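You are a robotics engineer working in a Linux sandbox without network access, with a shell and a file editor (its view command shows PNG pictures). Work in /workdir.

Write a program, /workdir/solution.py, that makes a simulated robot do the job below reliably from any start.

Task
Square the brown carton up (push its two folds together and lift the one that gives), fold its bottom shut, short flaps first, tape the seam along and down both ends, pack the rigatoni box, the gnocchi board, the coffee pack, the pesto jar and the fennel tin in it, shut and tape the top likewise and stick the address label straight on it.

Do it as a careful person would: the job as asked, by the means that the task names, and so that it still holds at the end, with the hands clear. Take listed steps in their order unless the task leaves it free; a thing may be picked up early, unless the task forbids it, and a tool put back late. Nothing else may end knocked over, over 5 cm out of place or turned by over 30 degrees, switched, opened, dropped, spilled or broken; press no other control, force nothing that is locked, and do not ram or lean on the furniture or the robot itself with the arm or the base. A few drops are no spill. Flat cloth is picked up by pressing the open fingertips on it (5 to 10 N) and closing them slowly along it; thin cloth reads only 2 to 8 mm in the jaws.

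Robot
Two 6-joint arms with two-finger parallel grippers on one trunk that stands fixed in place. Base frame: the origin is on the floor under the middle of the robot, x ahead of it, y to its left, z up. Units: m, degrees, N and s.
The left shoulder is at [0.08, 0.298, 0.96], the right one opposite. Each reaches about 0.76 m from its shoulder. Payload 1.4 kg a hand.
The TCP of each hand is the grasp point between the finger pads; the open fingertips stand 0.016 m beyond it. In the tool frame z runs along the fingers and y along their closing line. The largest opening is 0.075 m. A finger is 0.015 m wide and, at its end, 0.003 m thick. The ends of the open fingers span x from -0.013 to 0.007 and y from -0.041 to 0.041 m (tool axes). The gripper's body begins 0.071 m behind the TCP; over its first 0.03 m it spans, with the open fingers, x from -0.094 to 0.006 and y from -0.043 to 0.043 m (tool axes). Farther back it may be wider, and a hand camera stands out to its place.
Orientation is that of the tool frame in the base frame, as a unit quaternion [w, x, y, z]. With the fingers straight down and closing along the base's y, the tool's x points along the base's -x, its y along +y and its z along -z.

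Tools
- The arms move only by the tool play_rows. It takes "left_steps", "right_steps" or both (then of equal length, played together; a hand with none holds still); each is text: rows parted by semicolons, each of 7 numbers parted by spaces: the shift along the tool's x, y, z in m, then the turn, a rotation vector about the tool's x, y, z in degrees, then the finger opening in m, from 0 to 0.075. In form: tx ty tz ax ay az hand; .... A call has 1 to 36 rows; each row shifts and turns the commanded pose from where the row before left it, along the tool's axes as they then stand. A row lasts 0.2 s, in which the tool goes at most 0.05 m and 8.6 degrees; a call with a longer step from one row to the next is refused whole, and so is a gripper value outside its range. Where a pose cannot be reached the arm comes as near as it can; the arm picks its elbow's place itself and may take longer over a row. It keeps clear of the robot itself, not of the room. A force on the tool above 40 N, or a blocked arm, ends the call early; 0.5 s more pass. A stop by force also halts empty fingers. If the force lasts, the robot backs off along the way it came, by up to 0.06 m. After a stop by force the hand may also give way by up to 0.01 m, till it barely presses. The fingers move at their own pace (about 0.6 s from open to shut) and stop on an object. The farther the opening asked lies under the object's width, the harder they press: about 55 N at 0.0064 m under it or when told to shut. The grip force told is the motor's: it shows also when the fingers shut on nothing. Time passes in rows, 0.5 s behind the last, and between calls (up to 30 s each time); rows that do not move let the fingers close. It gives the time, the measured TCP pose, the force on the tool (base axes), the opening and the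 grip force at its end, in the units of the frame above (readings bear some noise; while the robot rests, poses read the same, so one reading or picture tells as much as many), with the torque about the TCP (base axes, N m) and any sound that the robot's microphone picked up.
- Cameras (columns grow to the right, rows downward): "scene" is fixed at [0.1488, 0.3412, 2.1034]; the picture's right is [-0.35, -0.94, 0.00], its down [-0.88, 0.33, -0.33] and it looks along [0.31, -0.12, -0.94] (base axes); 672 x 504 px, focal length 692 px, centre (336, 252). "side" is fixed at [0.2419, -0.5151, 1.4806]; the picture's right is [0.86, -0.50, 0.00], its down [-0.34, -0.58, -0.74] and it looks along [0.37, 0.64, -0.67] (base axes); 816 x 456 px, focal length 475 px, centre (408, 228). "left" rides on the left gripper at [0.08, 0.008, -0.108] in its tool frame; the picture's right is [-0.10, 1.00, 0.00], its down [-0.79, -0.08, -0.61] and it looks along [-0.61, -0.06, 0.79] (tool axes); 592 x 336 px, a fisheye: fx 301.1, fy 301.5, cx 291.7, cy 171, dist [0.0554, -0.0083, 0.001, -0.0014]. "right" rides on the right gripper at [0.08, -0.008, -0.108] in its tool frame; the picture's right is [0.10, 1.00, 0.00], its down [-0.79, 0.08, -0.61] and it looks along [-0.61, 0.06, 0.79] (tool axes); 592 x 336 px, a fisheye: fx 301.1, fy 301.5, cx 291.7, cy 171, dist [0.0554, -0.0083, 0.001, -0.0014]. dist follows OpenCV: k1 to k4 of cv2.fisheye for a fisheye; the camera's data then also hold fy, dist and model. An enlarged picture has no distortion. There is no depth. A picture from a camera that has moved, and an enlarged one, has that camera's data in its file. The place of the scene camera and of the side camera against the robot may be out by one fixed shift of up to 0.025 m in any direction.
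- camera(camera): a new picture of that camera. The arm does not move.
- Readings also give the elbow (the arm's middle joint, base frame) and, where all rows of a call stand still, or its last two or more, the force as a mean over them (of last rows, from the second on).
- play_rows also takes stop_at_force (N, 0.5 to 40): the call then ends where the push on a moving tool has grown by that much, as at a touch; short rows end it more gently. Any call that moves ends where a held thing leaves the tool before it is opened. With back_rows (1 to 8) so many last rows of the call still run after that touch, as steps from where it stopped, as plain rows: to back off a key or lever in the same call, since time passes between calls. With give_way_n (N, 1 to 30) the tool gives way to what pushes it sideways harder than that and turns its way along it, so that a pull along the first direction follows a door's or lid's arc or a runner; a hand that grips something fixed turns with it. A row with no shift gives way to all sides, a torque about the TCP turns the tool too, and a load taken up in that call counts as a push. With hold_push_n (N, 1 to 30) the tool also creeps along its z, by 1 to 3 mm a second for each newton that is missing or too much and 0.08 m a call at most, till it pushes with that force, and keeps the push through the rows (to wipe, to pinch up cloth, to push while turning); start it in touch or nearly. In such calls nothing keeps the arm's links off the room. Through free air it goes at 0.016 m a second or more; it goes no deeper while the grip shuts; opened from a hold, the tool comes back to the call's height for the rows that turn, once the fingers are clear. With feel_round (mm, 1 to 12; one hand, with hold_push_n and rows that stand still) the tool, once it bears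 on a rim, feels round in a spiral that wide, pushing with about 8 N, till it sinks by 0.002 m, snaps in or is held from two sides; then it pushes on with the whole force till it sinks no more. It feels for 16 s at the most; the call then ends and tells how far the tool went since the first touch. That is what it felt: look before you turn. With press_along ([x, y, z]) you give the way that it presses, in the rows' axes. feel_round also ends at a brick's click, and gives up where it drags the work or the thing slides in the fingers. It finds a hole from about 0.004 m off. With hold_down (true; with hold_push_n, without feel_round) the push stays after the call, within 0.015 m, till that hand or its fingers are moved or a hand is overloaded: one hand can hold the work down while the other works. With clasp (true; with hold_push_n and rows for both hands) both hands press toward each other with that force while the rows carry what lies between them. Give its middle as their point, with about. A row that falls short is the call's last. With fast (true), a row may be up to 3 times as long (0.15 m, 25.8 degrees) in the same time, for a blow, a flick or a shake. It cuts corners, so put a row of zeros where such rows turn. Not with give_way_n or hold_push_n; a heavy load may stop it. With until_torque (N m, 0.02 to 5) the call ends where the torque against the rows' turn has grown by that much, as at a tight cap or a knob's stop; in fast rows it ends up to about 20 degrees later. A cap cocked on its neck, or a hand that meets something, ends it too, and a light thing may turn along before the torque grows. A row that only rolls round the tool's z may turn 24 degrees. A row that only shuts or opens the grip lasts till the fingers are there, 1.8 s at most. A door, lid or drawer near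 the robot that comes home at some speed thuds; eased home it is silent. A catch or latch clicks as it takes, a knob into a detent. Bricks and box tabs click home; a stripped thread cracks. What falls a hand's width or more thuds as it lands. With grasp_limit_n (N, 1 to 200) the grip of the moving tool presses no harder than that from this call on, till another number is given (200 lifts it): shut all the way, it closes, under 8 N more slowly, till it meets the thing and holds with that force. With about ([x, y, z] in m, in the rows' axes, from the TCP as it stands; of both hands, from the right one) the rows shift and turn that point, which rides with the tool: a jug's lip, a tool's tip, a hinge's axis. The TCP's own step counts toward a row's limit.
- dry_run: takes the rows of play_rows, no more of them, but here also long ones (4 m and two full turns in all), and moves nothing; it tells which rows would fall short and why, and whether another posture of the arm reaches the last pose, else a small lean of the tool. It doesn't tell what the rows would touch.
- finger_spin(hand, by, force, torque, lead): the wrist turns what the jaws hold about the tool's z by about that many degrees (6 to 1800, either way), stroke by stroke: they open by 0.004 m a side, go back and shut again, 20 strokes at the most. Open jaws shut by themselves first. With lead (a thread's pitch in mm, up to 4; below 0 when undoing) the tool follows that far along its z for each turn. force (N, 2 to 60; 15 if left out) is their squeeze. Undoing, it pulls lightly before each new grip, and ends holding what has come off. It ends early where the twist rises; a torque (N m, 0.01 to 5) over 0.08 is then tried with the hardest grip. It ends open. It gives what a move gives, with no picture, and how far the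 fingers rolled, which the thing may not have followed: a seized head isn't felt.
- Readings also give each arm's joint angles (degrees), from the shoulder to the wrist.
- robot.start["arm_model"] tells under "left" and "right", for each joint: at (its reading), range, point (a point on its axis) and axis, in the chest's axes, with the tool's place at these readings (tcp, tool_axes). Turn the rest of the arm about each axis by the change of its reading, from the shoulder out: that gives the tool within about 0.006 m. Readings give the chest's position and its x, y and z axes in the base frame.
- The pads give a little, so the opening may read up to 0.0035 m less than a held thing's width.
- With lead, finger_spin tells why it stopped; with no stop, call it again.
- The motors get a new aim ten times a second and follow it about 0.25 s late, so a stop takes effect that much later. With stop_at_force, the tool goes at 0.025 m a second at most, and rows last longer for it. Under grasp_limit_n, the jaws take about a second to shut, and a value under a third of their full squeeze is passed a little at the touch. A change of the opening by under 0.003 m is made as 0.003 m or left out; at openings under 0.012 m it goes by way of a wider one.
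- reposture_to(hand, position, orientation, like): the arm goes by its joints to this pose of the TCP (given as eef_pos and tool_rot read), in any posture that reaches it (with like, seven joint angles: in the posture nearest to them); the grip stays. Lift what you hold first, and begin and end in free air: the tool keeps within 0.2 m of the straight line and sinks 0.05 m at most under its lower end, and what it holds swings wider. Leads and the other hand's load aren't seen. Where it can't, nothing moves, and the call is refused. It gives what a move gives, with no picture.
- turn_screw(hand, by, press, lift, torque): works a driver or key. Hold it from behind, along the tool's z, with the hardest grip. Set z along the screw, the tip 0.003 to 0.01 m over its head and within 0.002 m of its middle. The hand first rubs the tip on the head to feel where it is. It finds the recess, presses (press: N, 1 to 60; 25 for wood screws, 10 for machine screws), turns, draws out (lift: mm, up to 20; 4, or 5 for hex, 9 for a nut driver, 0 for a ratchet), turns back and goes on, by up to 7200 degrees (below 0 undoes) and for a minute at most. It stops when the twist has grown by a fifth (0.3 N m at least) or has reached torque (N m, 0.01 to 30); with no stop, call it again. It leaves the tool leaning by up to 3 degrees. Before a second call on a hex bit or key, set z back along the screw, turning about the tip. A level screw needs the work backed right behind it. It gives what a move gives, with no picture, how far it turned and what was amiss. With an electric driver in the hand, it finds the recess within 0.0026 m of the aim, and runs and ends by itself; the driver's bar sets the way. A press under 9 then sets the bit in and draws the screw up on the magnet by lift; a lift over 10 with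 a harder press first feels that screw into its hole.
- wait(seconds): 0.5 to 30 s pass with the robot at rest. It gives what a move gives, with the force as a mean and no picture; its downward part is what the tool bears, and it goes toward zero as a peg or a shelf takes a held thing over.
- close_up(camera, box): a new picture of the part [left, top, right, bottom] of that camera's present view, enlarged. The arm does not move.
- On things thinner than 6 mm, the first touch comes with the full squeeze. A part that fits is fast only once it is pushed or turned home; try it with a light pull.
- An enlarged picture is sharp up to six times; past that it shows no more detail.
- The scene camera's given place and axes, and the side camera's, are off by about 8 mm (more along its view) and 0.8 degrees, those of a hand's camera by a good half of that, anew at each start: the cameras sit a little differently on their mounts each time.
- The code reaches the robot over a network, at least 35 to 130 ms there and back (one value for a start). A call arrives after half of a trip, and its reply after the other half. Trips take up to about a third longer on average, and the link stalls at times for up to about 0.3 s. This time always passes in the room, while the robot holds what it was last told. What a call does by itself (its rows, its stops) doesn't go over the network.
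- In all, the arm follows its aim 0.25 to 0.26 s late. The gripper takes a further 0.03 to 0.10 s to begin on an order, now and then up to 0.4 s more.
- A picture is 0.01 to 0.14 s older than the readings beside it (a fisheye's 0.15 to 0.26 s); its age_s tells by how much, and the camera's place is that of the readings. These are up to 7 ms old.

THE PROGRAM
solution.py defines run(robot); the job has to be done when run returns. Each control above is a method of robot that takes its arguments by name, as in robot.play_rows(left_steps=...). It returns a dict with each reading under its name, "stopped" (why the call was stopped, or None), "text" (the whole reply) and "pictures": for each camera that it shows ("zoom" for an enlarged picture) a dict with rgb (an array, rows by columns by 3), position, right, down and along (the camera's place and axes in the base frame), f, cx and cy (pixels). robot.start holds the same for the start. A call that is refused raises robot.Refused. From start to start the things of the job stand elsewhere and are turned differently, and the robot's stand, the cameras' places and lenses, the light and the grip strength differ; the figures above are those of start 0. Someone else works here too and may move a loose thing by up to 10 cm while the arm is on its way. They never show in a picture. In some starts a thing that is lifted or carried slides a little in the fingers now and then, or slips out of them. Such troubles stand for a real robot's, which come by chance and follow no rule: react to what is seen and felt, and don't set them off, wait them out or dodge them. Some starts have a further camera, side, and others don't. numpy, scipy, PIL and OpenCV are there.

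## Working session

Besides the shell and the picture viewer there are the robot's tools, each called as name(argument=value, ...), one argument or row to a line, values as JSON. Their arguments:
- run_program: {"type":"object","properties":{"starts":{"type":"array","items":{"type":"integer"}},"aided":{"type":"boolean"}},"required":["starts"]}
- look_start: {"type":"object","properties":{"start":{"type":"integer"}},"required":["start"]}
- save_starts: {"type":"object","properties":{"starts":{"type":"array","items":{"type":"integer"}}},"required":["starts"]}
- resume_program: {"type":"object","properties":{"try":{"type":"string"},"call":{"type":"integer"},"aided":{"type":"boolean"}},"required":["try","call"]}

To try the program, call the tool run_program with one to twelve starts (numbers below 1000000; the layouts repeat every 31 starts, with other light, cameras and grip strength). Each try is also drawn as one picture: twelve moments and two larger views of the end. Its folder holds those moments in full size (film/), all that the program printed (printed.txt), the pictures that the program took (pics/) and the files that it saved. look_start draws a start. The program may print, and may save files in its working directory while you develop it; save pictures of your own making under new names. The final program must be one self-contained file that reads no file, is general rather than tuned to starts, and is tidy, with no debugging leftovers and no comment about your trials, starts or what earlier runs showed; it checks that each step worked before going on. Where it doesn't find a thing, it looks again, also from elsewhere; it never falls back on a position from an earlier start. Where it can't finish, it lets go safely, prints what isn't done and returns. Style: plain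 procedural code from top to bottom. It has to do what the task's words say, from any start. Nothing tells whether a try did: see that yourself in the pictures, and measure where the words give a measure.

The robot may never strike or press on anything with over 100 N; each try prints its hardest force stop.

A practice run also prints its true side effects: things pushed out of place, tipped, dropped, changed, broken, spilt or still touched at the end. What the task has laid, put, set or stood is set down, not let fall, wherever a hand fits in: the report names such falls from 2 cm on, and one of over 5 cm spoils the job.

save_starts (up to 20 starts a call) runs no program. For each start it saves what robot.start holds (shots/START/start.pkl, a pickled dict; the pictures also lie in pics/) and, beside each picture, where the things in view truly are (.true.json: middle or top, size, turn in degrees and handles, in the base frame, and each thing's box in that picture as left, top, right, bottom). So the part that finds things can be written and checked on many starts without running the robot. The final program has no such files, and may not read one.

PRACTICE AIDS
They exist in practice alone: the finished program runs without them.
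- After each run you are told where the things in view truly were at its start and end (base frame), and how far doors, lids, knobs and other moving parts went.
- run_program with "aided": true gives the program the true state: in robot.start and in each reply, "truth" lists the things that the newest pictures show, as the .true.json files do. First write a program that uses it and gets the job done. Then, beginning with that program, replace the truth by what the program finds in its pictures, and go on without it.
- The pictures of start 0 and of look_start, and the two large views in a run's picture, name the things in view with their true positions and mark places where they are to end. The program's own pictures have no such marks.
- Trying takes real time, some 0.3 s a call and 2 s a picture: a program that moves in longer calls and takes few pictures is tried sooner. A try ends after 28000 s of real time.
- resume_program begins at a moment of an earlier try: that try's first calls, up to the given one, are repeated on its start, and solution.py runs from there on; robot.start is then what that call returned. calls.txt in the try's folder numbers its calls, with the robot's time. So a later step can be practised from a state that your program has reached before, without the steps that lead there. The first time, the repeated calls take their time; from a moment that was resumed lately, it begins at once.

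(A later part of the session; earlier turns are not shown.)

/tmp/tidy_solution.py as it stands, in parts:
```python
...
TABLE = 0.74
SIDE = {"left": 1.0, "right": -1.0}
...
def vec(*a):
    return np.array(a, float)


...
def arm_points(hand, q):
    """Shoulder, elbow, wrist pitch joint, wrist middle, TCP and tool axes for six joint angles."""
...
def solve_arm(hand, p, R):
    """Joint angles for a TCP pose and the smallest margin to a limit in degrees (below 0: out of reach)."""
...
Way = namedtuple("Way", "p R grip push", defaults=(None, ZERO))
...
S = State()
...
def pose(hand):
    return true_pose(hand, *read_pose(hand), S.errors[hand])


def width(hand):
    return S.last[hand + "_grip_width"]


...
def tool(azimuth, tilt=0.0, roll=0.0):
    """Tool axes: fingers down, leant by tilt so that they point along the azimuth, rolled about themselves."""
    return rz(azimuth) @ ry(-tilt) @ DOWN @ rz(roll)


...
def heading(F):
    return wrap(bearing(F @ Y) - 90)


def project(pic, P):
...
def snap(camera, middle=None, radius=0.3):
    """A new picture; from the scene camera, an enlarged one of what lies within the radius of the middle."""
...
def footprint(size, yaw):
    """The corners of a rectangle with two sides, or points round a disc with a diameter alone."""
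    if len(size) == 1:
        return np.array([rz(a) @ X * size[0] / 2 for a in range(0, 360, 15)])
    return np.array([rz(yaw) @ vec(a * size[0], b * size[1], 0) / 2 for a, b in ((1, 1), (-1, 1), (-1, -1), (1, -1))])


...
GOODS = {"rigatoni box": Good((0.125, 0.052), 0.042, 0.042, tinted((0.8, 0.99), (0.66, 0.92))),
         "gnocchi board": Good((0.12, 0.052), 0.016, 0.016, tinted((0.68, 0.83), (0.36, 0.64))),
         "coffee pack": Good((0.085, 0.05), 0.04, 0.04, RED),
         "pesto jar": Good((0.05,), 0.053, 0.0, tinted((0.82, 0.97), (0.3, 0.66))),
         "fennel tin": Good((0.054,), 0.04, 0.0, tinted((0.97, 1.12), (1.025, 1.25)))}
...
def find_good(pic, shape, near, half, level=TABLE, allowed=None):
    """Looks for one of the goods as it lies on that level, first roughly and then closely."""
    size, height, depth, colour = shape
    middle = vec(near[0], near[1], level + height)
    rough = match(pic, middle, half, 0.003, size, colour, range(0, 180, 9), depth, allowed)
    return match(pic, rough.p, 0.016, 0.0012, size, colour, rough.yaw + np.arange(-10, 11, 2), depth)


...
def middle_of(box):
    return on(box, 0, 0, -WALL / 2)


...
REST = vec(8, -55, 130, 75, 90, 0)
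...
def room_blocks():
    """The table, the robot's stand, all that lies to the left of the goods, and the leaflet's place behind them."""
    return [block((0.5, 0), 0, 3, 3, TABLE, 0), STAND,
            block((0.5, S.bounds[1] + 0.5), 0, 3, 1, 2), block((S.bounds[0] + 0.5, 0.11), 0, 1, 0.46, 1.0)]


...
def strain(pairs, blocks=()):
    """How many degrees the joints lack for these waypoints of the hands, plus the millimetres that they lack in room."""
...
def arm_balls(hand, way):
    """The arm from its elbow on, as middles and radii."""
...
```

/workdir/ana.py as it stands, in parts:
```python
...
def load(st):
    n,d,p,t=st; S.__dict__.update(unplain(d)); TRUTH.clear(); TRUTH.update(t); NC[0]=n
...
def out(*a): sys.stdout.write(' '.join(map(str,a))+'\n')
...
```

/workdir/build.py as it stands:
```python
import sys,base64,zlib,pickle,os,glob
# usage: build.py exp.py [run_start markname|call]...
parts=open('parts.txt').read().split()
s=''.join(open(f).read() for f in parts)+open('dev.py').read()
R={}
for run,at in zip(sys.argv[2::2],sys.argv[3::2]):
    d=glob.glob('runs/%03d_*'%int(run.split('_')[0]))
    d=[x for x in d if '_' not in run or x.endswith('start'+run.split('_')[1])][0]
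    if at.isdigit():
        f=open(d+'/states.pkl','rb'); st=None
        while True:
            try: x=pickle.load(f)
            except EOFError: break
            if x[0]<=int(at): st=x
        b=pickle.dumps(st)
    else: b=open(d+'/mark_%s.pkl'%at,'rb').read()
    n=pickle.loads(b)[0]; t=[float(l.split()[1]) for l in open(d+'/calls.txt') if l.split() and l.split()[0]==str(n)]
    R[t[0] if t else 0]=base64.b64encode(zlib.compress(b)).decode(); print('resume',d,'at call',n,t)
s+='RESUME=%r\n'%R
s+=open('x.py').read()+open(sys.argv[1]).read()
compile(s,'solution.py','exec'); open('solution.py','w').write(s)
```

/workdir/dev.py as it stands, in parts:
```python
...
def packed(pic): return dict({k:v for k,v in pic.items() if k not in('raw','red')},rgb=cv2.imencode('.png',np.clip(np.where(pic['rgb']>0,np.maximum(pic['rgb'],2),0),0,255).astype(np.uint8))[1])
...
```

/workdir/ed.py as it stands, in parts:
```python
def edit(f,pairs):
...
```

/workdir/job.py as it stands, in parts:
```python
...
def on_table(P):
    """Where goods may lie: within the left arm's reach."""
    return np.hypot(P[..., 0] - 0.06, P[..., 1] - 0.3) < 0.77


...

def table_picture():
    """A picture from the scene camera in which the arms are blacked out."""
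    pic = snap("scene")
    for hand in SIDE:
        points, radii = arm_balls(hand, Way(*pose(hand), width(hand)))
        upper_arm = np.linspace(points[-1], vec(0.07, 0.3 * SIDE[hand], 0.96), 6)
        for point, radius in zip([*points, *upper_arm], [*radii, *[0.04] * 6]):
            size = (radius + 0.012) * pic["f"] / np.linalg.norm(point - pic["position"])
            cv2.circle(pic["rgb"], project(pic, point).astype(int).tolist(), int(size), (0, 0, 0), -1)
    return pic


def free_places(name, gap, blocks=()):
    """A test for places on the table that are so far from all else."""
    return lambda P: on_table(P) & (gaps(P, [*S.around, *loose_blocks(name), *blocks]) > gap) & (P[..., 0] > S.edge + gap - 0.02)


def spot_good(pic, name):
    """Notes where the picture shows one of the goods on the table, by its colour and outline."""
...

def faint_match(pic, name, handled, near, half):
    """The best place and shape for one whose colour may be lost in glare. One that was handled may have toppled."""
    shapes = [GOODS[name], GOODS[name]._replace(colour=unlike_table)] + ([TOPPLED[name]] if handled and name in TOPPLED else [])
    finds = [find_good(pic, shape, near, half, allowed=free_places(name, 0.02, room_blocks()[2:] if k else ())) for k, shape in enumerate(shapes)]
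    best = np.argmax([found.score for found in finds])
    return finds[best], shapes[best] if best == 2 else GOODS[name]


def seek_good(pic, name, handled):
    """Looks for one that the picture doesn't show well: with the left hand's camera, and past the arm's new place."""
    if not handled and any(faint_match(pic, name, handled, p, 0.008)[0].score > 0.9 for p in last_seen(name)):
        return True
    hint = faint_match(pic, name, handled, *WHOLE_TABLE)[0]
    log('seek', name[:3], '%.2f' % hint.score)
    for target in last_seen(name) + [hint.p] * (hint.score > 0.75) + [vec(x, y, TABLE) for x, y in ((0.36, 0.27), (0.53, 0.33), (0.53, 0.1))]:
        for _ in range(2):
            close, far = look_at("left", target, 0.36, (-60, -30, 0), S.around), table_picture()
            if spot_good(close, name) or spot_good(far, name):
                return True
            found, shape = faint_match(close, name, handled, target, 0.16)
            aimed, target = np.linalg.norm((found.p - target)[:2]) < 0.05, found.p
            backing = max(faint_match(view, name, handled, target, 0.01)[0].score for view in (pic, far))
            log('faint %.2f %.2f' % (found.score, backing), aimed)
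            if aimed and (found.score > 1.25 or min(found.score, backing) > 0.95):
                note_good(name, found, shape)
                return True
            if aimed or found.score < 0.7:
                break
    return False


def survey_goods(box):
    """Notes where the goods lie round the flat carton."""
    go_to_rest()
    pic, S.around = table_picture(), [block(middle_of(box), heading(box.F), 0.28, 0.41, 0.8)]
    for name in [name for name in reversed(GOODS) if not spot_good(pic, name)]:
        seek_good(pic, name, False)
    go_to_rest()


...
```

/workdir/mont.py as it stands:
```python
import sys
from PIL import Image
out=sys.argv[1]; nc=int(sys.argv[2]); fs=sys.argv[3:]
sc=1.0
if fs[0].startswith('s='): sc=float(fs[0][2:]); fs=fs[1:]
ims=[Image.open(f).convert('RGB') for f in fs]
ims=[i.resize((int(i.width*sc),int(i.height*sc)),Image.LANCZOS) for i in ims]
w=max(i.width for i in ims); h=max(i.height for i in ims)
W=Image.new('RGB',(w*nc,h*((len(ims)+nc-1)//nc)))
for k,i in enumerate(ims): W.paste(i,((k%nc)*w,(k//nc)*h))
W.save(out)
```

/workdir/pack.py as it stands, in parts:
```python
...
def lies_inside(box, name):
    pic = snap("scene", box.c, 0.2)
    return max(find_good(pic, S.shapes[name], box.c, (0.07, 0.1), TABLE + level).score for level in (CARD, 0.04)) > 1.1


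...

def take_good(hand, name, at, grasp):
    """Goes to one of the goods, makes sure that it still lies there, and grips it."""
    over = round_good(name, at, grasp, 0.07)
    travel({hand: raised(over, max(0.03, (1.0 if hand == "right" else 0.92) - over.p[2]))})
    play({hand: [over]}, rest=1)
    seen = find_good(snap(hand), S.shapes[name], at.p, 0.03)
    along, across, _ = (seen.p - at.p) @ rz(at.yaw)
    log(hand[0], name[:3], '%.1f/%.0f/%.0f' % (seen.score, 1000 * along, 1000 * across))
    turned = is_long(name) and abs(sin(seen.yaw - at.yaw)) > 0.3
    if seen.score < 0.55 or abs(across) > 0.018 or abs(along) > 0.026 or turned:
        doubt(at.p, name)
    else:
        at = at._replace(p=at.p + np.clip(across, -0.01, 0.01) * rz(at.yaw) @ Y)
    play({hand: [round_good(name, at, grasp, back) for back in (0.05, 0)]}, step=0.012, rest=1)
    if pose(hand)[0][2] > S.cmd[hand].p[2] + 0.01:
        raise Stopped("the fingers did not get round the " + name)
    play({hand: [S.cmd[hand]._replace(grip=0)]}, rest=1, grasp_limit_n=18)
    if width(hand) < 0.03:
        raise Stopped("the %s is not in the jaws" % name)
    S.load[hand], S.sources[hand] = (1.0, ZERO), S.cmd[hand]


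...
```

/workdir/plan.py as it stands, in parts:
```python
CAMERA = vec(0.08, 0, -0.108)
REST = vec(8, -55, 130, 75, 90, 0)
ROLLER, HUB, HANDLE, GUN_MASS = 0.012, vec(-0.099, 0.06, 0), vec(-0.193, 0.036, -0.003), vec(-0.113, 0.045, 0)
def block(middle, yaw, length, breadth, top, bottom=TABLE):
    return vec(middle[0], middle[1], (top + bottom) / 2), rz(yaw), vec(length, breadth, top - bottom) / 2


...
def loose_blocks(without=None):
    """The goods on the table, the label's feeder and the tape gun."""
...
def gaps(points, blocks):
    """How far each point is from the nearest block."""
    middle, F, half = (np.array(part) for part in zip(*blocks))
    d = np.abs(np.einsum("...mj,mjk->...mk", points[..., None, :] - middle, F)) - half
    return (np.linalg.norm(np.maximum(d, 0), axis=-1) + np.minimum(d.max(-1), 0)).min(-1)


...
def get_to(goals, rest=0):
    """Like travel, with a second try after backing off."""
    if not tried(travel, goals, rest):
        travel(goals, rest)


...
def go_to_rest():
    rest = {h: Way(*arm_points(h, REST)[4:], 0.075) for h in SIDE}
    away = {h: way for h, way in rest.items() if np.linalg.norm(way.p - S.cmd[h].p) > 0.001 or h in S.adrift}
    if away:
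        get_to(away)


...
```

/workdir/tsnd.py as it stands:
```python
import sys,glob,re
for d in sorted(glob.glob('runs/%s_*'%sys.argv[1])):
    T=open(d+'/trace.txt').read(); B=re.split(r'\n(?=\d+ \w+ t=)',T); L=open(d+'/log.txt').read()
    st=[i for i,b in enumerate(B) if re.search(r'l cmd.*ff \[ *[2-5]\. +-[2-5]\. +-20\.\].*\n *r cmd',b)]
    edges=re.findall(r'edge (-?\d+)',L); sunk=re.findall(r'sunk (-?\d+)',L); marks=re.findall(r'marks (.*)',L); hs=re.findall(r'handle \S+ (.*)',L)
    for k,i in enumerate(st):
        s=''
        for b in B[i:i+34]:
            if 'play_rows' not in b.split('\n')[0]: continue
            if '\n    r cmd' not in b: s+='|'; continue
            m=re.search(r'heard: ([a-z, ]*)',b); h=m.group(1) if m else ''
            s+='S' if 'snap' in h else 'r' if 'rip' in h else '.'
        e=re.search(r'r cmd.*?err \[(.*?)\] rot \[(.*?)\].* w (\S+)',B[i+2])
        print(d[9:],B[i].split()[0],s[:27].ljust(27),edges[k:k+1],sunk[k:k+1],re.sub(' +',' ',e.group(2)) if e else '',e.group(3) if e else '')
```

```bash
cd /workdir; d=runs/071_start86/pics; python3 mont.py v/m.png 3 s=0.7 $d/061_scene.png $d/067_left.png $d/072_scene.png; cat dry.py | head -70; cat dry2.py
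```

```text
# kinematic dry run: dry.py exp.py [layouts]
import sys,os,pickle,json,glob,subprocess
import numpy as np
subprocess.run(['python3','build.py',sys.argv[1]]); src=open('solution.py').read()
def things(n):
    T={}
    for x in glob.glob('/workdir/shots/%d/pics/*.true.json'%n): T.update({t['name']:t for t in json.load(open(x))['things']})
    return T
exec(open('lay.py').read().split('def corners')[0].split('\n',1)[1].replace("'shots/","'/workdir/shots/"))
D="/tmp/dry%d"%os.getpid(); os.makedirs(D,exist_ok=True); os.chdir(D)
def vec(*a): return np.array(a,float)
for n in ([int(a) for a in sys.argv[2:]] or range(31)):
    G={}; exec(src,G); rz=G['rz']; Rot=G['Rot']; S=G['S']; T=things(n)
    for f in glob.glob('*'): os.remove(f)
    class Fake:
        Refused=KeyError
        def __init__(s):
            s.start=pickle.load(open('/workdir/shots/%d/start.pkl'%n,'rb')); s.r={k:v for k,v in s.start.items() if k not in('pictures','truth')}; s.r.update(text='heard: rip, snap',stopped=None)
        def play_rows(s,**a):
            for h in G['SIDE']:
                if h+'_steps' in a:
                    p,R=S.sent[h]; q=Rot.from_matrix(R).as_quat(); rows=a[h+'_steps'].split(';')
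                    s.r[h+'_eef_pos']=list(p); s.r[h+'_tool_rot']=[q[3],*q[:3]]; s.r[h+'_grip_width']=float(rows[-1].split()[-1]) or 0.022
            s.r['time_s']=round(s.r['time_s']+0.2*len(rows)+0.6,1); return dict(s.r)
        def wait(s,seconds): s.r['time_s']+=seconds; return dict(s.r)
    c=T['brown carton']; yaw=c['yaw']+90
    flat=G['lying'](vec(*c['centre'])-0.085*rz(yaw)@G['Y'],yaw,2)
    lab=T['address label']; edge={0:.32,3:.315,5:.165,7:.21,9:.22,10:.27,14:.365,19:.18,24:.16,28:.215}.get(n,max(0.16,min(c['centre'][0]-0.17,lab['centre'][0]-0.42)))
    def study():
        G['play']({h:G['joint_path'](h,G['REST']) for h in G['SIDE']}); S.gauge=(np.eye(3),0,0)
        k=[len(G['study_postures'](h,flat)) for h in G['SIDE']] if os.environ.get('POST') else [10]
        if min(k)<10: G['log']('postures',k)
        return flat
    def survey(b):
        S.gun_grasp=G['GUN_GRASP']; S.roller=-G['GUN_GRASP'].T@G['HANDLE']; S.edge=edge; S.goods={g:G['Find'](vec(*T[g]['centre'][:2],0.74+T[g]['size'][2]),T[g]['yaw'],2) for g in G['GOODS']}
        S.label=G['Find'](vec(*lab['centre']),lab['yaw']+90,2); S.gun=G['Find'](vec(edge+0.25,min(-0.36,max(-0.51,c['centre'][1]-0.41)),0.792),10,2)
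        S.bounds=vec(max(0.55,S.edge+0.38),0.44); G['widen_bounds']()
    def locate(*guesses):
        box=guesses[0]; G['watch'](box); G['log']('at','%.0f,%.0f/%.0f'%(*G['middle_of'](box)[:2]*100,G['heading'](box.F))) if np.abs(box.c-getattr(S,'was',0)).max()>0.001 else 0; S.was=box.c; S.around=[G['carton_block'](box)]; return G['Fit'](1,box,G['shape_of'](box))
    def find_gun(close): G['look_at']('right',S.gun.p+vec(-0.07,-0.012,0),0.29,(-80,100),S.around); return S.gun
    G.update(study_carton=study,survey=survey,locate=locate,find_gun=find_gun,snap=lambda *a,**k:None,peek=lambda *a,**k:None,mark=lambda *a:None,feel=lambda *a,**k:0.012,effort=lambda h:S.cmd[h].push,snapshot=lambda:0)
    G['survey_goods']=lambda b:0
    if os.path.exists('/workdir/dry2.py'): exec(open('/workdir/dry2.py').read())
    G['run'](Fake())
    L=open('log.txt').read().split('\n'); W={}
    for l in L:
        if l.startswith('EASED'):
            w=l.split(); k=w[1][0]+':'+w[3][:8]; v=(int(w[-2][:-3]),int(w[-1][:-2])); W[k]=tuple(np.maximum(W.get(k,(0,0)),v))
    if len(sys.argv)==3: print('\n'.join(L))
    else: print(n,' '.join(l[3:].replace('  ',' ') for l in L if l.startswith('at ')),'|',' '.join('%s %d/%d'%(k,*v) for k,v in W.items() if k[2:]!='watch' and v[0]+v[1]>11),' '.join(l[5:] for l in L if l.startswith('plan') or l.startswith('room') and int(l.split()[1])>int(l.split()[2])),*[l for l in L if not l.startswith(('l ','r ','handle','sunk','left','plan','END','EASED','at ','survey','gun','END','drop','edge','far wall','  short','  long',' c','cut','again','hover','w ','in ','label','stuck','spot','room','up','on ','over','back','still','marks'))])
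def find_goods(box,errands): G['go_to_rest'](); return [n for n in G['GOODS'] if n not in S.packed]
def find_label(pic,p,half,level):
    if level>0.83: return G['Find'](p,G['heading'](S.box.F)+90,2)
    return G['Find'](vec(*lab['centre']),G['wrap'](2*lab['yaw']+180)/2,2 if half!=0.01 else 0)
def find_gun(close):
    if close: G['look_at']('right',S.gun.p+vec(-0.07,-0.032,0),0.32,(-80,100),S.around)
    return S.gun
_sv=G['survey']
def survey2(b): _sv(b); S.gun_home=S.gun
G.update(find_goods=find_goods,fit_carton=lambda p,b:G['Fit'](1,b,0),find_good=lambda pic,n,p,*a,**k:G['Find'](p,min(S.goods.values(),key=lambda g:np.linalg.norm(g.p-p)).yaw,2),packed=lambda p:0,versus=lambda *a:'',shot=lambda *a,**k:0,
  find_label=find_label,find_handle=lambda pic,p:G['Find'](p-rz(10)@vec(.128,.024,0),10,2),find_gun=find_gun,survey=survey2,is_taped=lambda b:1,

  width=lambda h:{'take_good':0.05,'take_label':0}.get(sys._getframe(1).f_code.co_name,0.022))
_c=G['call']
def call(*a,**k): r=_c(*a,**k); S.snapped=True; return r
G['call']=call
G['pose']=lambda h:S.cmd[h][:2] if hasattr(S,'cmd') else G['read_pose'](h)
```

View /workdir/v/m.png

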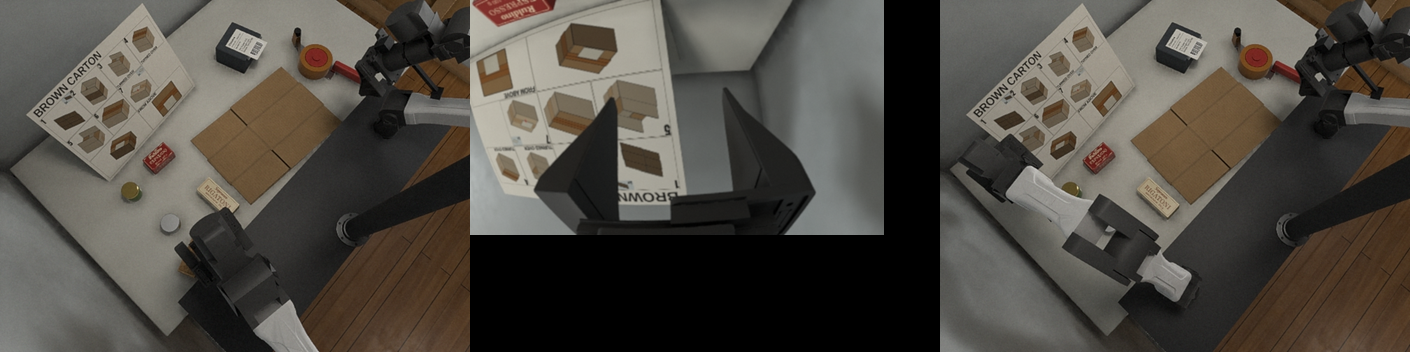

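```bash
cd /workdir; export OMP_NUM_THREADS=1 OPENBLAS_NUM_THREADS=1; cat > vhid.py <<'E'
exec(open('ana.py').read())
import itertools
st=pickle.load(open('runs/071_start86/mark_s0.pkl','rb')); load(st); S.errors={h:np.zeros(15) for h in SIDE}; S.bounds=vec(0.55,0.44)
cams=[];goods=[]
for n in range(31):
    if n==16: continue
    f=glob.glob('shots/%d/pics/*scene.json'%n); cams.append(vec(*json.load(open(f[0]))['position']))
    T={}
    for x in glob.glob('shots/%d/pics/*.true.json'%n): T.update({t['name']:t for t in json.load(open(x))['things']})
    goods.append([vec(*T[g]['centre'][:2],0.77)+c for g in GOODS if g in T for c in footprint(GOODS[g].size,T[g]['yaw'])[::1 if len(GOODS[g].size)>1 else 6]])
G=np.array(sum(goods,[])); out(G.min(0),G.max(0))
P=np.stack(np.meshgrid(np.arange(0.2,0.68,0.02),np.arange(0.04,0.47,0.02),[0.77]),-1).reshape(-1,3)
def balls(q):
    way=Way(*arm_points('left',q)[4:],0.075); pts,r=arm_balls('left',way)
    return np.vstack([pts,np.linspace(pts[-1],vec(0.07,0.3,0.96),6)]),np.r_[r,[0.04]*6]+0.012,way
def hid(q,pts_of):
    b,r,_=balls(q); res=[]
    for c,Q in zip(cams,pts_of):
        d=np.array(Q)-c; d/=np.linalg.norm(d,axis=1)[:,None]
        res.append((np.linalg.norm(np.cross((b-c)[None],d[:,None]),axis=2)<r).any(1))
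    return np.concatenate(res)
grid=[P]*30
h0=hid(REST,grid); g0=hid(REST,goods); out('rest',balls(REST)[2].p,h0.mean(),g0.sum())
C=[]
for q in itertools.product((-50,-40,-30,-20,20,30),(-55,-35,-20,-5,15,35,55),(60,80,100,120,135),(30,75),(90,),(0,)):
    q=vec(*q); b,r,way=balls(q)
    if (b[:,2]-r)[:-6].min()<0.97 or strain([{'left':way}],room_blocks())>0 or way.p[0]<0.22 or (b[:,0]+r).max()>0.55 or (b[:,1]-r).min()<-0.08: continue
    C.append((q,hid(q,grid),hid(q,goods),way.p))
C.sort(key=lambda c:(c[1]&h0).mean())
for q,h,g,p in C[:8]: out(q,p.round(2),'%.4f'%(h&h0).mean(),(g&g0).sum(),'alone',(g0.reshape(-1,4).any(1)&g.reshape(-1,4).any(1)).sum())
E
python3 vhid.py
```

```text
[ 0.181 -0.094  0.77 ] [0.767 0.529 0.77 ]
rest [0.166 0.285 1.003] 0.021085858585858586 3
[-20. -35.  80.  30.  90.   0.] [0.29 0.38 1.41] 0.0059 0 alone 0
[ 30. -20.  60.  30.  90.   0.] [0.3  0.16 1.48] 0.0063 0 alone 0
[-20. -55. 100.  30.  90.   0.] [0.23 0.36 1.35] 0.0064 0 alone 0
[-20. -55. 120.  30.  90.   0.] [0.28 0.38 1.2 ] 0.0064 0 alone 0
[-20. -35.  80.  75.  90.   0.] [0.23 0.36 1.23] 0.0074 0 alone 0
[ 20. -20.  60.  30.  90.   0.] [0.33 0.2  1.48] 0.0078 0 alone 0
[ 30. -20.  80.  30.  90.   0.] [0.37 0.12 1.34] 0.0086 0 alone 0
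[ 30. -20.  60.  75.  90.   0.] [0.27 0.18 1.29] 0.0091 0 alone 0
```

```bash
cd /workdir; export OMP_NUM_THREADS=1 OPENBLAS_NUM_THREADS=1; python3 - <<'E'
s=open('vhid.py').read()
s=s.replace("G=np.array(sum(goods,[]))","cams=list({tuple(np.round(json.load(open(f))['position'],2)) for f in glob.glob('runs/0[67]*/pics/000_scene.json')}|{tuple(c.round(2)) for c in cams}); cams=[vec(*c) for c in cams]; out(len(cams),np.min(cams,0),np.max(cams,0)); G=np.array(sum(goods,[])); G=G[(G[:,0]<0.45)&(G[:,1]>0.1)]; goods=[G]*len(cams)")
s=s.replace("grid=[P]*30","grid=[P[P[:,0]<0.45]]*len(cams)").replace("(-50,-40,-30,-20,20,30),(-55,-35,-20,-5,15,35,55),(60,80,100,120,135),(30,75)","(-20,20,30,40,50),(-55,-35,-20,0,20),(60,80,100,130),(45,75)")
s=s.replace(",'alone',(g0.reshape(-1,4).any(1)&g.reshape(-1,4).any(1)).sum()",",g.sum()").replace("C[:8]","C[:14]")
open('vhid.py','w').write(s)
E
python3 vhid.py; for s in 86 89; do grep -A4 '"position"' runs/071_start$s/pics/000_scene.json | tr -d '\n ' | cut -c1-150; echo; done
```

```text
74 [-0.01 -0.31  1.46] [0.75 0.42 2.2 ]
[0.181 0.109 0.77 ] [0.45  0.529 0.77 ]
rest [0.166 0.285 1.003] 0.049092799092799094 240
[50.  0. 80. 45. 90.  0.] [ 0.33 -0.02  1.15] 0.0124 37 1821
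[ 50.   0. 100.  45.  90.   0.] [0.3  0.01 1.02] 0.0124 51 1503
[50.  0. 80. 75. 90.  0.] [0.26 0.06 1.09] 0.0127 43 1709
[-20. -35.  80.  45.  90.   0.] [0.29 0.38 1.35] 0.0130 65 1532
[ 50. -20. 100.  45.  90.   0.] [0.27 0.05 1.14] 0.0130 39 1503
[50.  0. 60. 45. 90.  0.] [ 0.33 -0.02  1.29] 0.0131 43 1867
[50.  0. 60. 75. 90.  0.] [0.28 0.04 1.2 ] 0.0139 49 1904
[ 50. -20.  80.  45.  90.   0.] [0.27 0.05 1.28] 0.0156 65 1474
[ 50. -20.  60.  45.  90.   0.] [0.24 0.08 1.41] 0.0157 72 1087
[ 50. -20.  80.  75.  90.   0.] [0.22 0.11 1.18] 0.0172 71 1247
[40.  0. 60. 45. 90.  0.] [0.38 0.03 1.29] 0.0186 67 2429
[40.  0. 80. 45. 90.  0.] [0.38 0.03 1.15] 0.0187 63 2669
[40. 20. 60. 75. 90.  0.] [0.37 0.04 1.07] 0.0187 52 2660
[-20. -55. 100.  45.  90.   0.] [0.22 0.36 1.28] 0.0189 120 629
{"position":[0.0963,0.3148,1.758],"right":[-0.736,-0.677,0.0],"down":[-0.6424,0.6983,-0.3158],"along":[0.2138,-0.2324,-0.9488],"f":488.3,"cx":336.0,"c

{"position":[-0.0096,0.1938,2.1391],"right":[-0.1233,-0.9924,0.0],"down":[-0.9433,0.1172,-0.3105],"along":[0.3081,-0.0383,-0.9506],"f":692.4,"cx":336.
```

```bash
cd /workdir; python3 tsnd.py 071 | cut -c1-75; python3 tsnd.py 064 | cut -c1-60; cat f4.py x.py
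```

```text
start100 167 ..rrr.r..rr.r|rrr.r||..rr.r ['12'] ['-4']  1. -1. 1. 0.0222
start100 514 SS.rr.r..rrr.|rrr....||S..r ['15'] ['-4']  1. -2. 2. 0.0222
start64 166 ..rrr.r.r.r.r|rr.rr||..r.r. ['15'] ['-7']  1. -0. 1. 0.0222
start75 166 ..rrr.r..rrrr|r.rrr||..rrr. ['9'] ['-2']  1. -0. 0. 0.0221
start75 482 r.rrr.r..rrrr|rrrr.||..rrr. ['14'] ['3']  1. -1. 1. 0.0221
start80 177 ..rrr.r.r.rrr|rrr.r||..rrr. ['11'] ['-9']  1. -0. 1. 0.0220
start80 534 S.r.r.r..rrr.|rrrrr||..rrr. ['11'] ['-4']  1. -1. 1. 0.0220
start82 170 .rrrr.r..rrr.|rrr.r||..rrr. ['12'] ['-1']  1. -0. 0. 0.0220
start82 476 ......r.r.r.r..rrrr|r.rr.|| ['11'] ['-3']  1. -0. 1. 0.0220
start82 482 r.r.r.r..rrrr|r.rr.||r.r..r ['11'] []  2. -0. 1. 0.0220
start83 199 r.rr...r.rr.r|rrrr.||..rr.r ['21'] ['14']  1. -0. -0. 0.0220
start83 505 r..rr..r.rr.r|rrrrr||..r.r. ['10'] ['12']  1. -2. 1. 0.0220
start85 177 r.rr..r..rr.r|rrrrr||..rrr. ['12'] ['2']  1. -1. 0. 0.0220
start85 480 r.r.r.r..rr.r|rrrrr||..r.r. ['15'] ['1']  1. -1. 1. 0.0220
start86 189 .rrr..r..rr.r|rrr.r||..rr.r ['13'] ['-1']  1. -1. 1. 0.0221
start86 511 r.........S..|.......||.... ['11'] ['-9']  1. -1. 1. 0.0221
start86 605 r.Sr..r......|..S....||.rrr ['9'] ['14']  1. -1. 1. 0.0221
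start86 756 r.Sr..r......|||........... ['10'] ['14']  0. -1. 1. 0.0223
start87 197 ..rrr.r.r.r.r|rr.r.||..r.r. ['11'] ['-7']  1. -0. 0. 0.0220
start87 553 S.r.r.r.rr.rr|rrr..r||..r.r ['10'] ['-6']  1. -0. 1. 0.0220
start88 176 r.rr..r..rr.r|r.r.r||..r.r. ['13'] ['5']  1. -1. 1. 0.0220
start88 494 r.r.r.r..rr.r|rr.r.||r.r.r. ['9'] ['-5']  1. -1. 1. 0.0220
start89 172 .rrr..r..rr.r|rrr.r||..rrr. ['14'] ['-2'] 1. 0. 0. 0.0221
start91 170 .......rrrr.r..rr.r|rrrrr|| ['9'] ['-3']  1. -0. 0. 0.0217
start91 176 .rrrr.r..rr.r|rrrrr||..r.r. ['8'] ['5']  1. -1. 1. 0.0217
start91 504 r.....S......|r......||.... ['9'] ['-10']  1. -0. 1. 0.0217
start91 598 rS.rr.r..rrrr|rrrr.||r.r.r. ['12'] []  1. -1. 1. 0.0220
start65 166 r.rr..r..rr.r|rrr...r||..rr ['13'] ['2']  1. -0.
start65 484 r.rrr.r..rrr.|rrrr.||..rr.r ['14'] ['3']  1. -1.
start72 170 ..r.r.r..rrrr|r.rr.||r.r.r. ['8'] ['-3'] 1. 0. 1
start72 516 r.rr..r..rrrr|rrr.r||..r..r ['10'] ['-0']  1. -1
start75 173 ..rrr.r.rrr.r|rrr.r||..rr.r ['11'] ['-5']  1. -0
start76 204 r.rr..r.rrrrr|rr.r.||..r.r. ['18'] ['-3']  1. -1
start76 586 r.rrr.r..rrrr|rrr.r||..r.r. ['15'] ['7']  1. -0.
start77 166 ..rrr.r..rrrr|r.rrr||..rrr. ['10'] ['-3']  1. -0
start77 468 r.rrr.r..rrrr|.rr.r||..r.r. ['12'] ['5']  1. -1.
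start79 172 r.rr..r..rr.r|rrr.r||..r.r. ['10'] ['2']  1. -0.
start79 491 r.rr..r..rr.r|r.rrr||..r.rS ['13'] ['3']  2. -0.
start81 178 ..rrr.r..rrrr|rrrr.||r.r..r ['13'] ['-6'] 1. 0. 
start81 504 r.r.r.r..rr..|rrrr.||..r.r. ['18'] ['1']  1. -1.
start84 156 r.rr..r..rr.r|rr.rr||..r.r. ['12'] ['2']  1. -1.
start84 514 rr.rr.r..rr.r|rrrrr||..r.r. ['14'] ['9']  1. -1.
start86 186 ..rrr.r..rr.r|rrr.r||..rrr. ['13'] ['-4']  1. -1
start89 163 .................||.......  ['13'] []  1. -0. 1.
start90 169 .rrr..r..rrr.|rrrrr||..r.r. ['10'] ['1']  1. -0.
start90 487 r.r.r.r..rrr.|rrrrr||..r.r. ['13'] ['2']  1. -1.
start92 175 r.rrr.r..rr.r|rrrr.||..rr.r ['14'] ['3']  1. -1.
start92 523 S.r.r.r..rrr.|rrr.r||..r.r. ['14'] ['0']  1. -1.
def main(robot):
    PEEK[0]=("hang","hooked","pinch","taken","label0","label1","label2","label3","half","down")
    whole(robot)
```

```bash
cd /workdir; grep -a '^marks' runs/06[1-4]_*/log.txt runs/071_*/log.txt | sed 's/runs.//; s/_start/_/; s/.log.txt:marks//; s/\[ */[/g; s/  */ /g' | awk '{split($2,a,"["); if (a[2]+0<9) print}' | paste -sd';' | cut -c1-2500; grep -a '^marks' runs/06[1-4]_*/log.txt runs/071_*/log.txt | wc -l; sed -n 395,470p job.py
```

```text
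061_1 [1 1 1] [20 19 19 19] [1 1 1 1];061_1 [1 2 2] [17 16 16 17] [28 26 26 25];061_1 [1 1 1] [14 13 12 12] [37 36 36 35];061_1 [1 1 12] [14 13 13 12] [37 36 35 35];061_10 [2 2 8] [20 19 18 19] [38 37 36 35];061_10 [2 2 8] [20 19 18 19] [37 36 34 35];061_10 [1 8 18] [51 57 34 10] [47 46 43 42];061_11 [2 2 2] [11 11 11 11] [39 40 41 42];061_11 [1 2 2] [12 11 11 10] [42 44 43 43];061_12 [1 2 2] [20 19 18 18] [19 19 18 18];061_12 [2 2 2] [19 19 17 19] [20 19 18 18];061_15 [1 2 2] [34 33 34 34] [36 35 34 35];061_15 [1 2 2] [36 35 34 35] [36 35 35 35];061_17 [2 2 2] [20 21 20 20] [33 32 32 32];061_17 [1 2 2] [20 20 20 20] [34 33 32 32];061_4 [1 1 1] [18 17 17 17] [23 22 21 21];061_4 [0 1 2] [19 18 18 18] [22 22 20 21];062_49 [8 8 10] [24 22 23 23] [32 32 31 32];062_49 [1 7 10] [1 3 15 14] [41 40 39 38];062_49 [2 7 9] [2 2 14 13] [50 43 42 41];062_57 [1 1 1] [23 24 23 23] [1 1 1 1];063_62 [2 13 25] [26 26 25 25] [50 51 51 53];063_66 [2 10 46] [14 14 12 14] [20 18 17 18];063_68 [8 8 12] [24 24 24 25] [33 32 31 32];063_69 [1 1 7] [1 7 16 17] [19 18 18 18];063_69 [7 8 13] [18 16 16 17] [19 19 18 19];063_69 [0 1 6] [1 3 13 12] [27 27 27 26];063_69 [0 1 6] [1 3 12 12] [28 26 26 26];063_69 [6 9 10] [14 11 12 11] [28 28 28 26];063_73 [4 21 40] [19 17 17 17] [45 47 47 47];064_65 [8 8 9] [14 13 14 12] [43 41 42 41];064_72 [6 7 10] [11 11 11 11] [36 36 35 33];064_79 [7 8 10] [17 15 15 17] [26 25 25 24];064_79 [7 9 14] [12 10 9 9] [36 36 35 35];064_81 [2 40 40] [22 21 20 21] [33 36 36 34];064_86 [2 10 23] [35 35 36 35] [37 37 36 37];064_89 [0 0 0] [1 2 1 3] [1 1 1 1];064_90 [4 39 40] [23 23 22 24] [31 31 31 31];071_100 [5 32 34] [21 20 20 20] [29 28 27 28];071_100 [0 30 30] [15 12 12 11] [39 38 38 37];071_64 [8 8 12] [20 20 19 19] [36 36 35 34];071_64 [1 1 1] [0 0 1 0] [1 1 0 0];071_80 [6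 10 10] [17 17 18 17] [25 26 25 26];071_80 [8 9 12] [13 10 10 10] [36 33 33 33];071_82 [8 8 10] [32 31 31 31] [38 35 35 35];071_82 [8 9 9] [15 14 13 12] [42 40 39 38];071_83 [8 8 14] [21 20 22 22] [28 27 27 26];071_86 [5 11 34] [35 34 33 35] [36 36 36 36];071_86 [0 0 1] [2 1 1 0] [0 6 5 5];071_87 [8 8 10] [15 14 14 15] [29 28 27 26];071_87 [7 8 8] [13 11 11 11] [32 32 32 32];071_88 [7 7 8] [27 28 27 28] [39 38 39 39];071_88 [7 8 8] [14 13 12 12] [44 43 43 42];071_91 [1 1 1] [1 1 2 1] [0 1 1 1]
104
            fit = locate(*lying_on(base, (20, 2, 35)))
        else:
            end = roomy_base(base, box.angle)
            tried(swing_walls, base, box.angle, end)
            fit = locate(*lying_on(end, (88, 65, 45)), box)
        box = lying(middle_of(fit.box), heading(fit.box.F), max(2.0, fit.shape[0]))
        if 72 < box.angle < 108:
            return lying(middle_of(box), heading(box.F))
    raise Unfinished("the walls do not stay square")


def clasping(middle, yaw, pitches, half, newtons=0.0):
    """Both hands, with shut fingers against the short walls. The pitch is one for both, or one for each."""
    F = rz(yaw)
    return {h: tip(middle + F @ vec(0, s * half, 0), F @ ry(-pitch) @ rx(-s * 30) @ DOWN, 0, -s * newtons * F @ Y)
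            for (h, s), pitch in zip(SIDE.items(), np.broadcast_to(pitches, 2))}


def easy_pitches(places, half, liked=35):
    """The pitch for each hand that suits it best at all these places, which are a middle and a yaw each."""
    return [cheapest([(0.05 * abs(pitch - liked), pitch) for pitch in range(10, 61, 10)],
                     lambda pitch: strain([{h: clasping(p, yaw, pitch, half)[h]} for p, yaw in places], loose_blocks()))[1] for h in SIDE]


def over_clasp(point, yaw):
    return clasping(point + 0.1 * Z, yaw, easy_pitches([(point + 0.1 * Z, yaw)], 0.17), 0.17)


def clasp(point, yaw, pitches, newtons):
    travel(over_clasp(point, yaw))
    play(both([clasping(point, yaw, pitches, 0.145)]))
    play(both([clasping(point, yaw, pitches, 0.124), clasping(point, yaw, pitches, 0.124, newtons)]), step=0.007, rest=2)


def unclasp(point, yaw, pitches):
    play(both([clasping(point, yaw, pitches, 0.124), clasping(point, yaw, pitches, 0.15)]), step=0.012)
    play(both([over_clasp(point, yaw)]))


def shift_carton(box, goal):
    """Takes the carton between both hands to another place and turns it. Once it is packed, it slides there."""
    a, b = (middle_of(at) + 0.015 * Z for at in (box, goal))
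    yaws, (newtons, lift) = (heading(box.F), heading(goal.F)), (11, 0) if S.packed else (7, 0.015)
    pitches = easy_pitches(list(zip((a, b), yaws)), 0.14)
    clasp(a, yaws[0], pitches, newtons)
    play(both([clasping(a + t * (b - a) + lift * Z, ramp(t, [0, 1], yaws), pitches, 0.124, newtons) for t in np.linspace(0, 1, 8)]),
         step=0.012, swing=5)
    play(both([clasping(b - 0.002 * Z, yaws[1], pitches, 0.124, newtons)]), step=0.006, rest=1)
    peek('shifted')
    unclasp(b, yaws[1], pitches)


def holding(box):
    place = middle_of(box) + 0.015 * Z, heading(box.F)
    return [clasping(*place, easy_pitches([place], 0.14), 0.14)]


def bring_carton(box, goal):
    """Shifts the carton till it is seen at the goal."""
    for _ in range(3):
        if np.linalg.norm(box.c - goal.c) < 0.02 and abs(heading(box.F) - heading(goal.F)) < 5:
            break
        box = locate(*[goal] if tried(shift_carton, box, goal) else [box, goal]).box
    return box


Hold = namedtuple("Hold", "across up pitches")
OPEN_HOLD = Hold(0, 0.03 - WALL / 2, (62, 55, 30, 3, 3))
RIM_HOLD, WALL_HOLD = Hold(0, -0.01, (45, 40, 20, 0, 17)), Hold(-0.055, -0.066, (45, 40, 20, 0, 17))


def tipping(box, hold):
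    return [clasping(on(box, hold.across, 0, hold.up), heading(box.F), hold.pitches[0], 0.14)]


def tip_over(box, goal, hold):
```

```bash
cd /workdir; export OMP_NUM_THREADS=1 OPENBLAS_NUM_THREADS=1; cat ed.py; cat > /tmp/e1.py <<'E'
import sys; sys.path.insert(0,'/workdir')
from ed import edit
edit('plan.py',[('REST = vec(8, -55, 130, 75, 90, 0)','REST, ASIDE = vec(8, -55, 130, 75, 90, 0), vec(50, -20, 100, 45, 90, 0)')])
edit('job.py',[
(('def table_picture():','def free_places'),'''def table_picture(earlier=None):
    """A picture from the scene camera in which the arms are blacked out, or filled in from an earlier one."""
    pic = snap("scene")
    for hand in SIDE:
        points, radii = arm_balls(hand, Way(*pose(hand), width(hand)))
        upper_arm = np.linspace(points[-1], vec(0.07, 0.3 * SIDE[hand], 0.96), 6)
        for point, radius in zip([*points, *upper_arm], [*radii, *[0.04] * 6]):
            size = (radius + 0.012) * pic["f"] / np.linalg.norm(point - pic["position"])
            cv2.circle(pic["rgb"], project(pic, point).astype(int).tolist(), int(size), (0, 0, 0), -1)
    if earlier:
        hidden = pic["rgb"].max(2) == 0
        pic["rgb"][hidden] = earlier["rgb"][hidden]
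    return pic


'''),
('''    return lambda P: on_table(P) & (gaps(P, [*S.around, *loose_blocks(name), *blocks]) > gap) & (P[..., 0] > S.edge + gap - 0.02)
''','''    blocks = [*S.around, *loose_blocks(name), *blocks]
    return lambda P: on_table(P) & (gaps(P * vec(1, 1, 0) + TABLE * Z, blocks) > gap) & (P[..., 0] > S.edge + gap - 0.02)
'''),
('''def faint_match(''','''def spot_goods(names):
    """Looks for these goods with the scene camera, if need be also with the left arm aside. Gives its picture and those not seen."""
    go_to_rest()
    pic = table_picture()
    unseen = [name for name in names if not spot_good(pic, name)]
    if unseen:
        get_to({"left": Way(*arm_points("left", ASIDE)[4:], 0.075)}, rest=1)
        pic = table_picture(pic)
    return pic, [name for name in unseen if not spot_good(pic, name)]


def faint_match('''),
('''    finds = [find_good(pic, shape, near, half, allowed=free_places(name, 0.02, room_blocks()[2:] if k else ())) for k, shape in enumerate(shapes)]
''','''    beyond = [*room_blocks()[2:], block((S.bounds[0] + 0.58, 0), 0, 1, 3, 1)]
    finds = [find_good(pic, shape, near, half, allowed=free_places(name, 0.02, beyond if k else ())) for k, shape in enumerate(shapes)]
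'''),
('''[vec(x, y, TABLE) for x, y in ((0.36, 0.27), (0.53, 0.33), (0.53, 0.1))]:''','''[vec(x, y, TABLE) for x, y in ((0.34, 0.34), (0.53, 0.33), (0.45, 0.12))]:'''),
('''S.around), table_picture()
''','''S.around), table_picture(pic)
'''),
('''    go_to_rest()
    pic, S.around = table_picture(), [block(middle_of(box), heading(box.F), 0.28, 0.41, 0.8)]
    for name in [name for name in reversed(GOODS) if not spot_good(pic, name)]:
''','''    S.around = [block(middle_of(box), heading(box.F), 0.28, 0.41, 0.8)]
    pic, unseen = spot_goods(reversed(GOODS))
    for name in unseen:
'''),
])
edit('pack.py',[
(('''    go_to_rest()
    pic, names = table_picture()''','''def take_good'''),'''    pic, unseen = spot_goods([name for name in reversed(GOODS) if name not in S.packed])
    if S.carried in unseen and lies_inside(box, S.carried):
        S.packed.append(S.carried)
        del S.goods[S.carried]
    lost = [name for name in unseen if name not in S.packed and not seek_good(pic, name, errands[name])]
    go_to_rest()
    return [name for name in reversed(GOODS) if name not in S.packed + lost]


'''),
])
E
python3 /tmp/e1.py; grep -n "survey_goods" *.py | grep -v "^job_\|^solution\|^dry"; sed -n '/^def find_goods/,/^def take_good/p' pack.py; python3 - <<'E'
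exec(open('ana.py').read())
S.errors={h:np.zeros(15) for h in SIDE}
p,R=arm_points('left',ASIDE)[4:]; out(p,solve_arm('left',p,R)); out(arm_points('left',ASIDE)[:4]); out(tool(0,0)@Z,R@Z)
E
```

```text
def edit(f,pairs):
    s=open(f).read()
    for a,b in pairs:
        if isinstance(a,tuple):
            i=s.index(a[0]); j=s.index(a[1],i) if a[1] else len(s); s=s[:i]+b+s[j:]
        else:
            assert s.count(a)==1,(f,a,s.count(a)); s=s.replace(a,b)
    open(f,'w').write(s)
job.py:240:def survey_goods(box):
job.py:256:    survey_goods(box)
job.py:406:                survey_goods(box)
def find_goods(box, errands):
    """Gives the goods that are seen on the table, and notes those that have slipped into the carton."""
    pic, unseen = spot_goods([name for name in reversed(GOODS) if name not in S.packed])
    if S.carried in unseen and lies_inside(box, S.carried):
        S.packed.append(S.carried)
        del S.goods[S.carried]
    lost = [name for name in unseen if name not in S.packed and not seek_good(pic, name, errands[name])]
    go_to_rest()
    return [name for name in reversed(GOODS) if name not in S.packed + lost]


def take_good(hand, name, at, grasp):
[0.274 0.045 1.136] (array([ 50.   , -20.   ,  99.999,  45.001,  90.   ,  -0.   ]), np.float64(42.99921540911215))
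(array([0.073, 0.285, 0.96 ]), array([0.015, 0.354, 1.208]), array([0.163, 0.177, 1.31 ]), array([0.202, 0.131, 1.267]))
[ 0.  0. -1.] [ 0.527 -0.628 -0.574]
```

```bash
cd /workdir; for d in runs/06[34]_* runs/071_*; do grep -a '^up \|^on \|^sunk' $d/log.txt | sed 's/\.//g; s/\[ */[/; s/  */ /g' | paste - - - -d' ' | awk -v d=${d#runs/} '{gsub(/[\[\]]/,""); if ($7<28 || $10>9 || $10<-9) print d, $0}'; done
```

```text
063_start69 up 2 4 27 on 0 29 27 sunk -10
063_start69 up -1 -3 25 on 1 27 28 sunk -10
071_start83 up 1 21 26 on -2 37 24 sunk 14
071_start83 up -0 21 25 on -3 37 22 sunk 12
071_start83 up 1 23 24 on -2 38 23 sunk 14
071_start86 up -4 2 25 on 2 9 28 sunk 14
071_start86 up 0 5 25 on 4 8 26 sunk 14
071_start91 up 4 10 26 on 2 33 28 sunk -10
```

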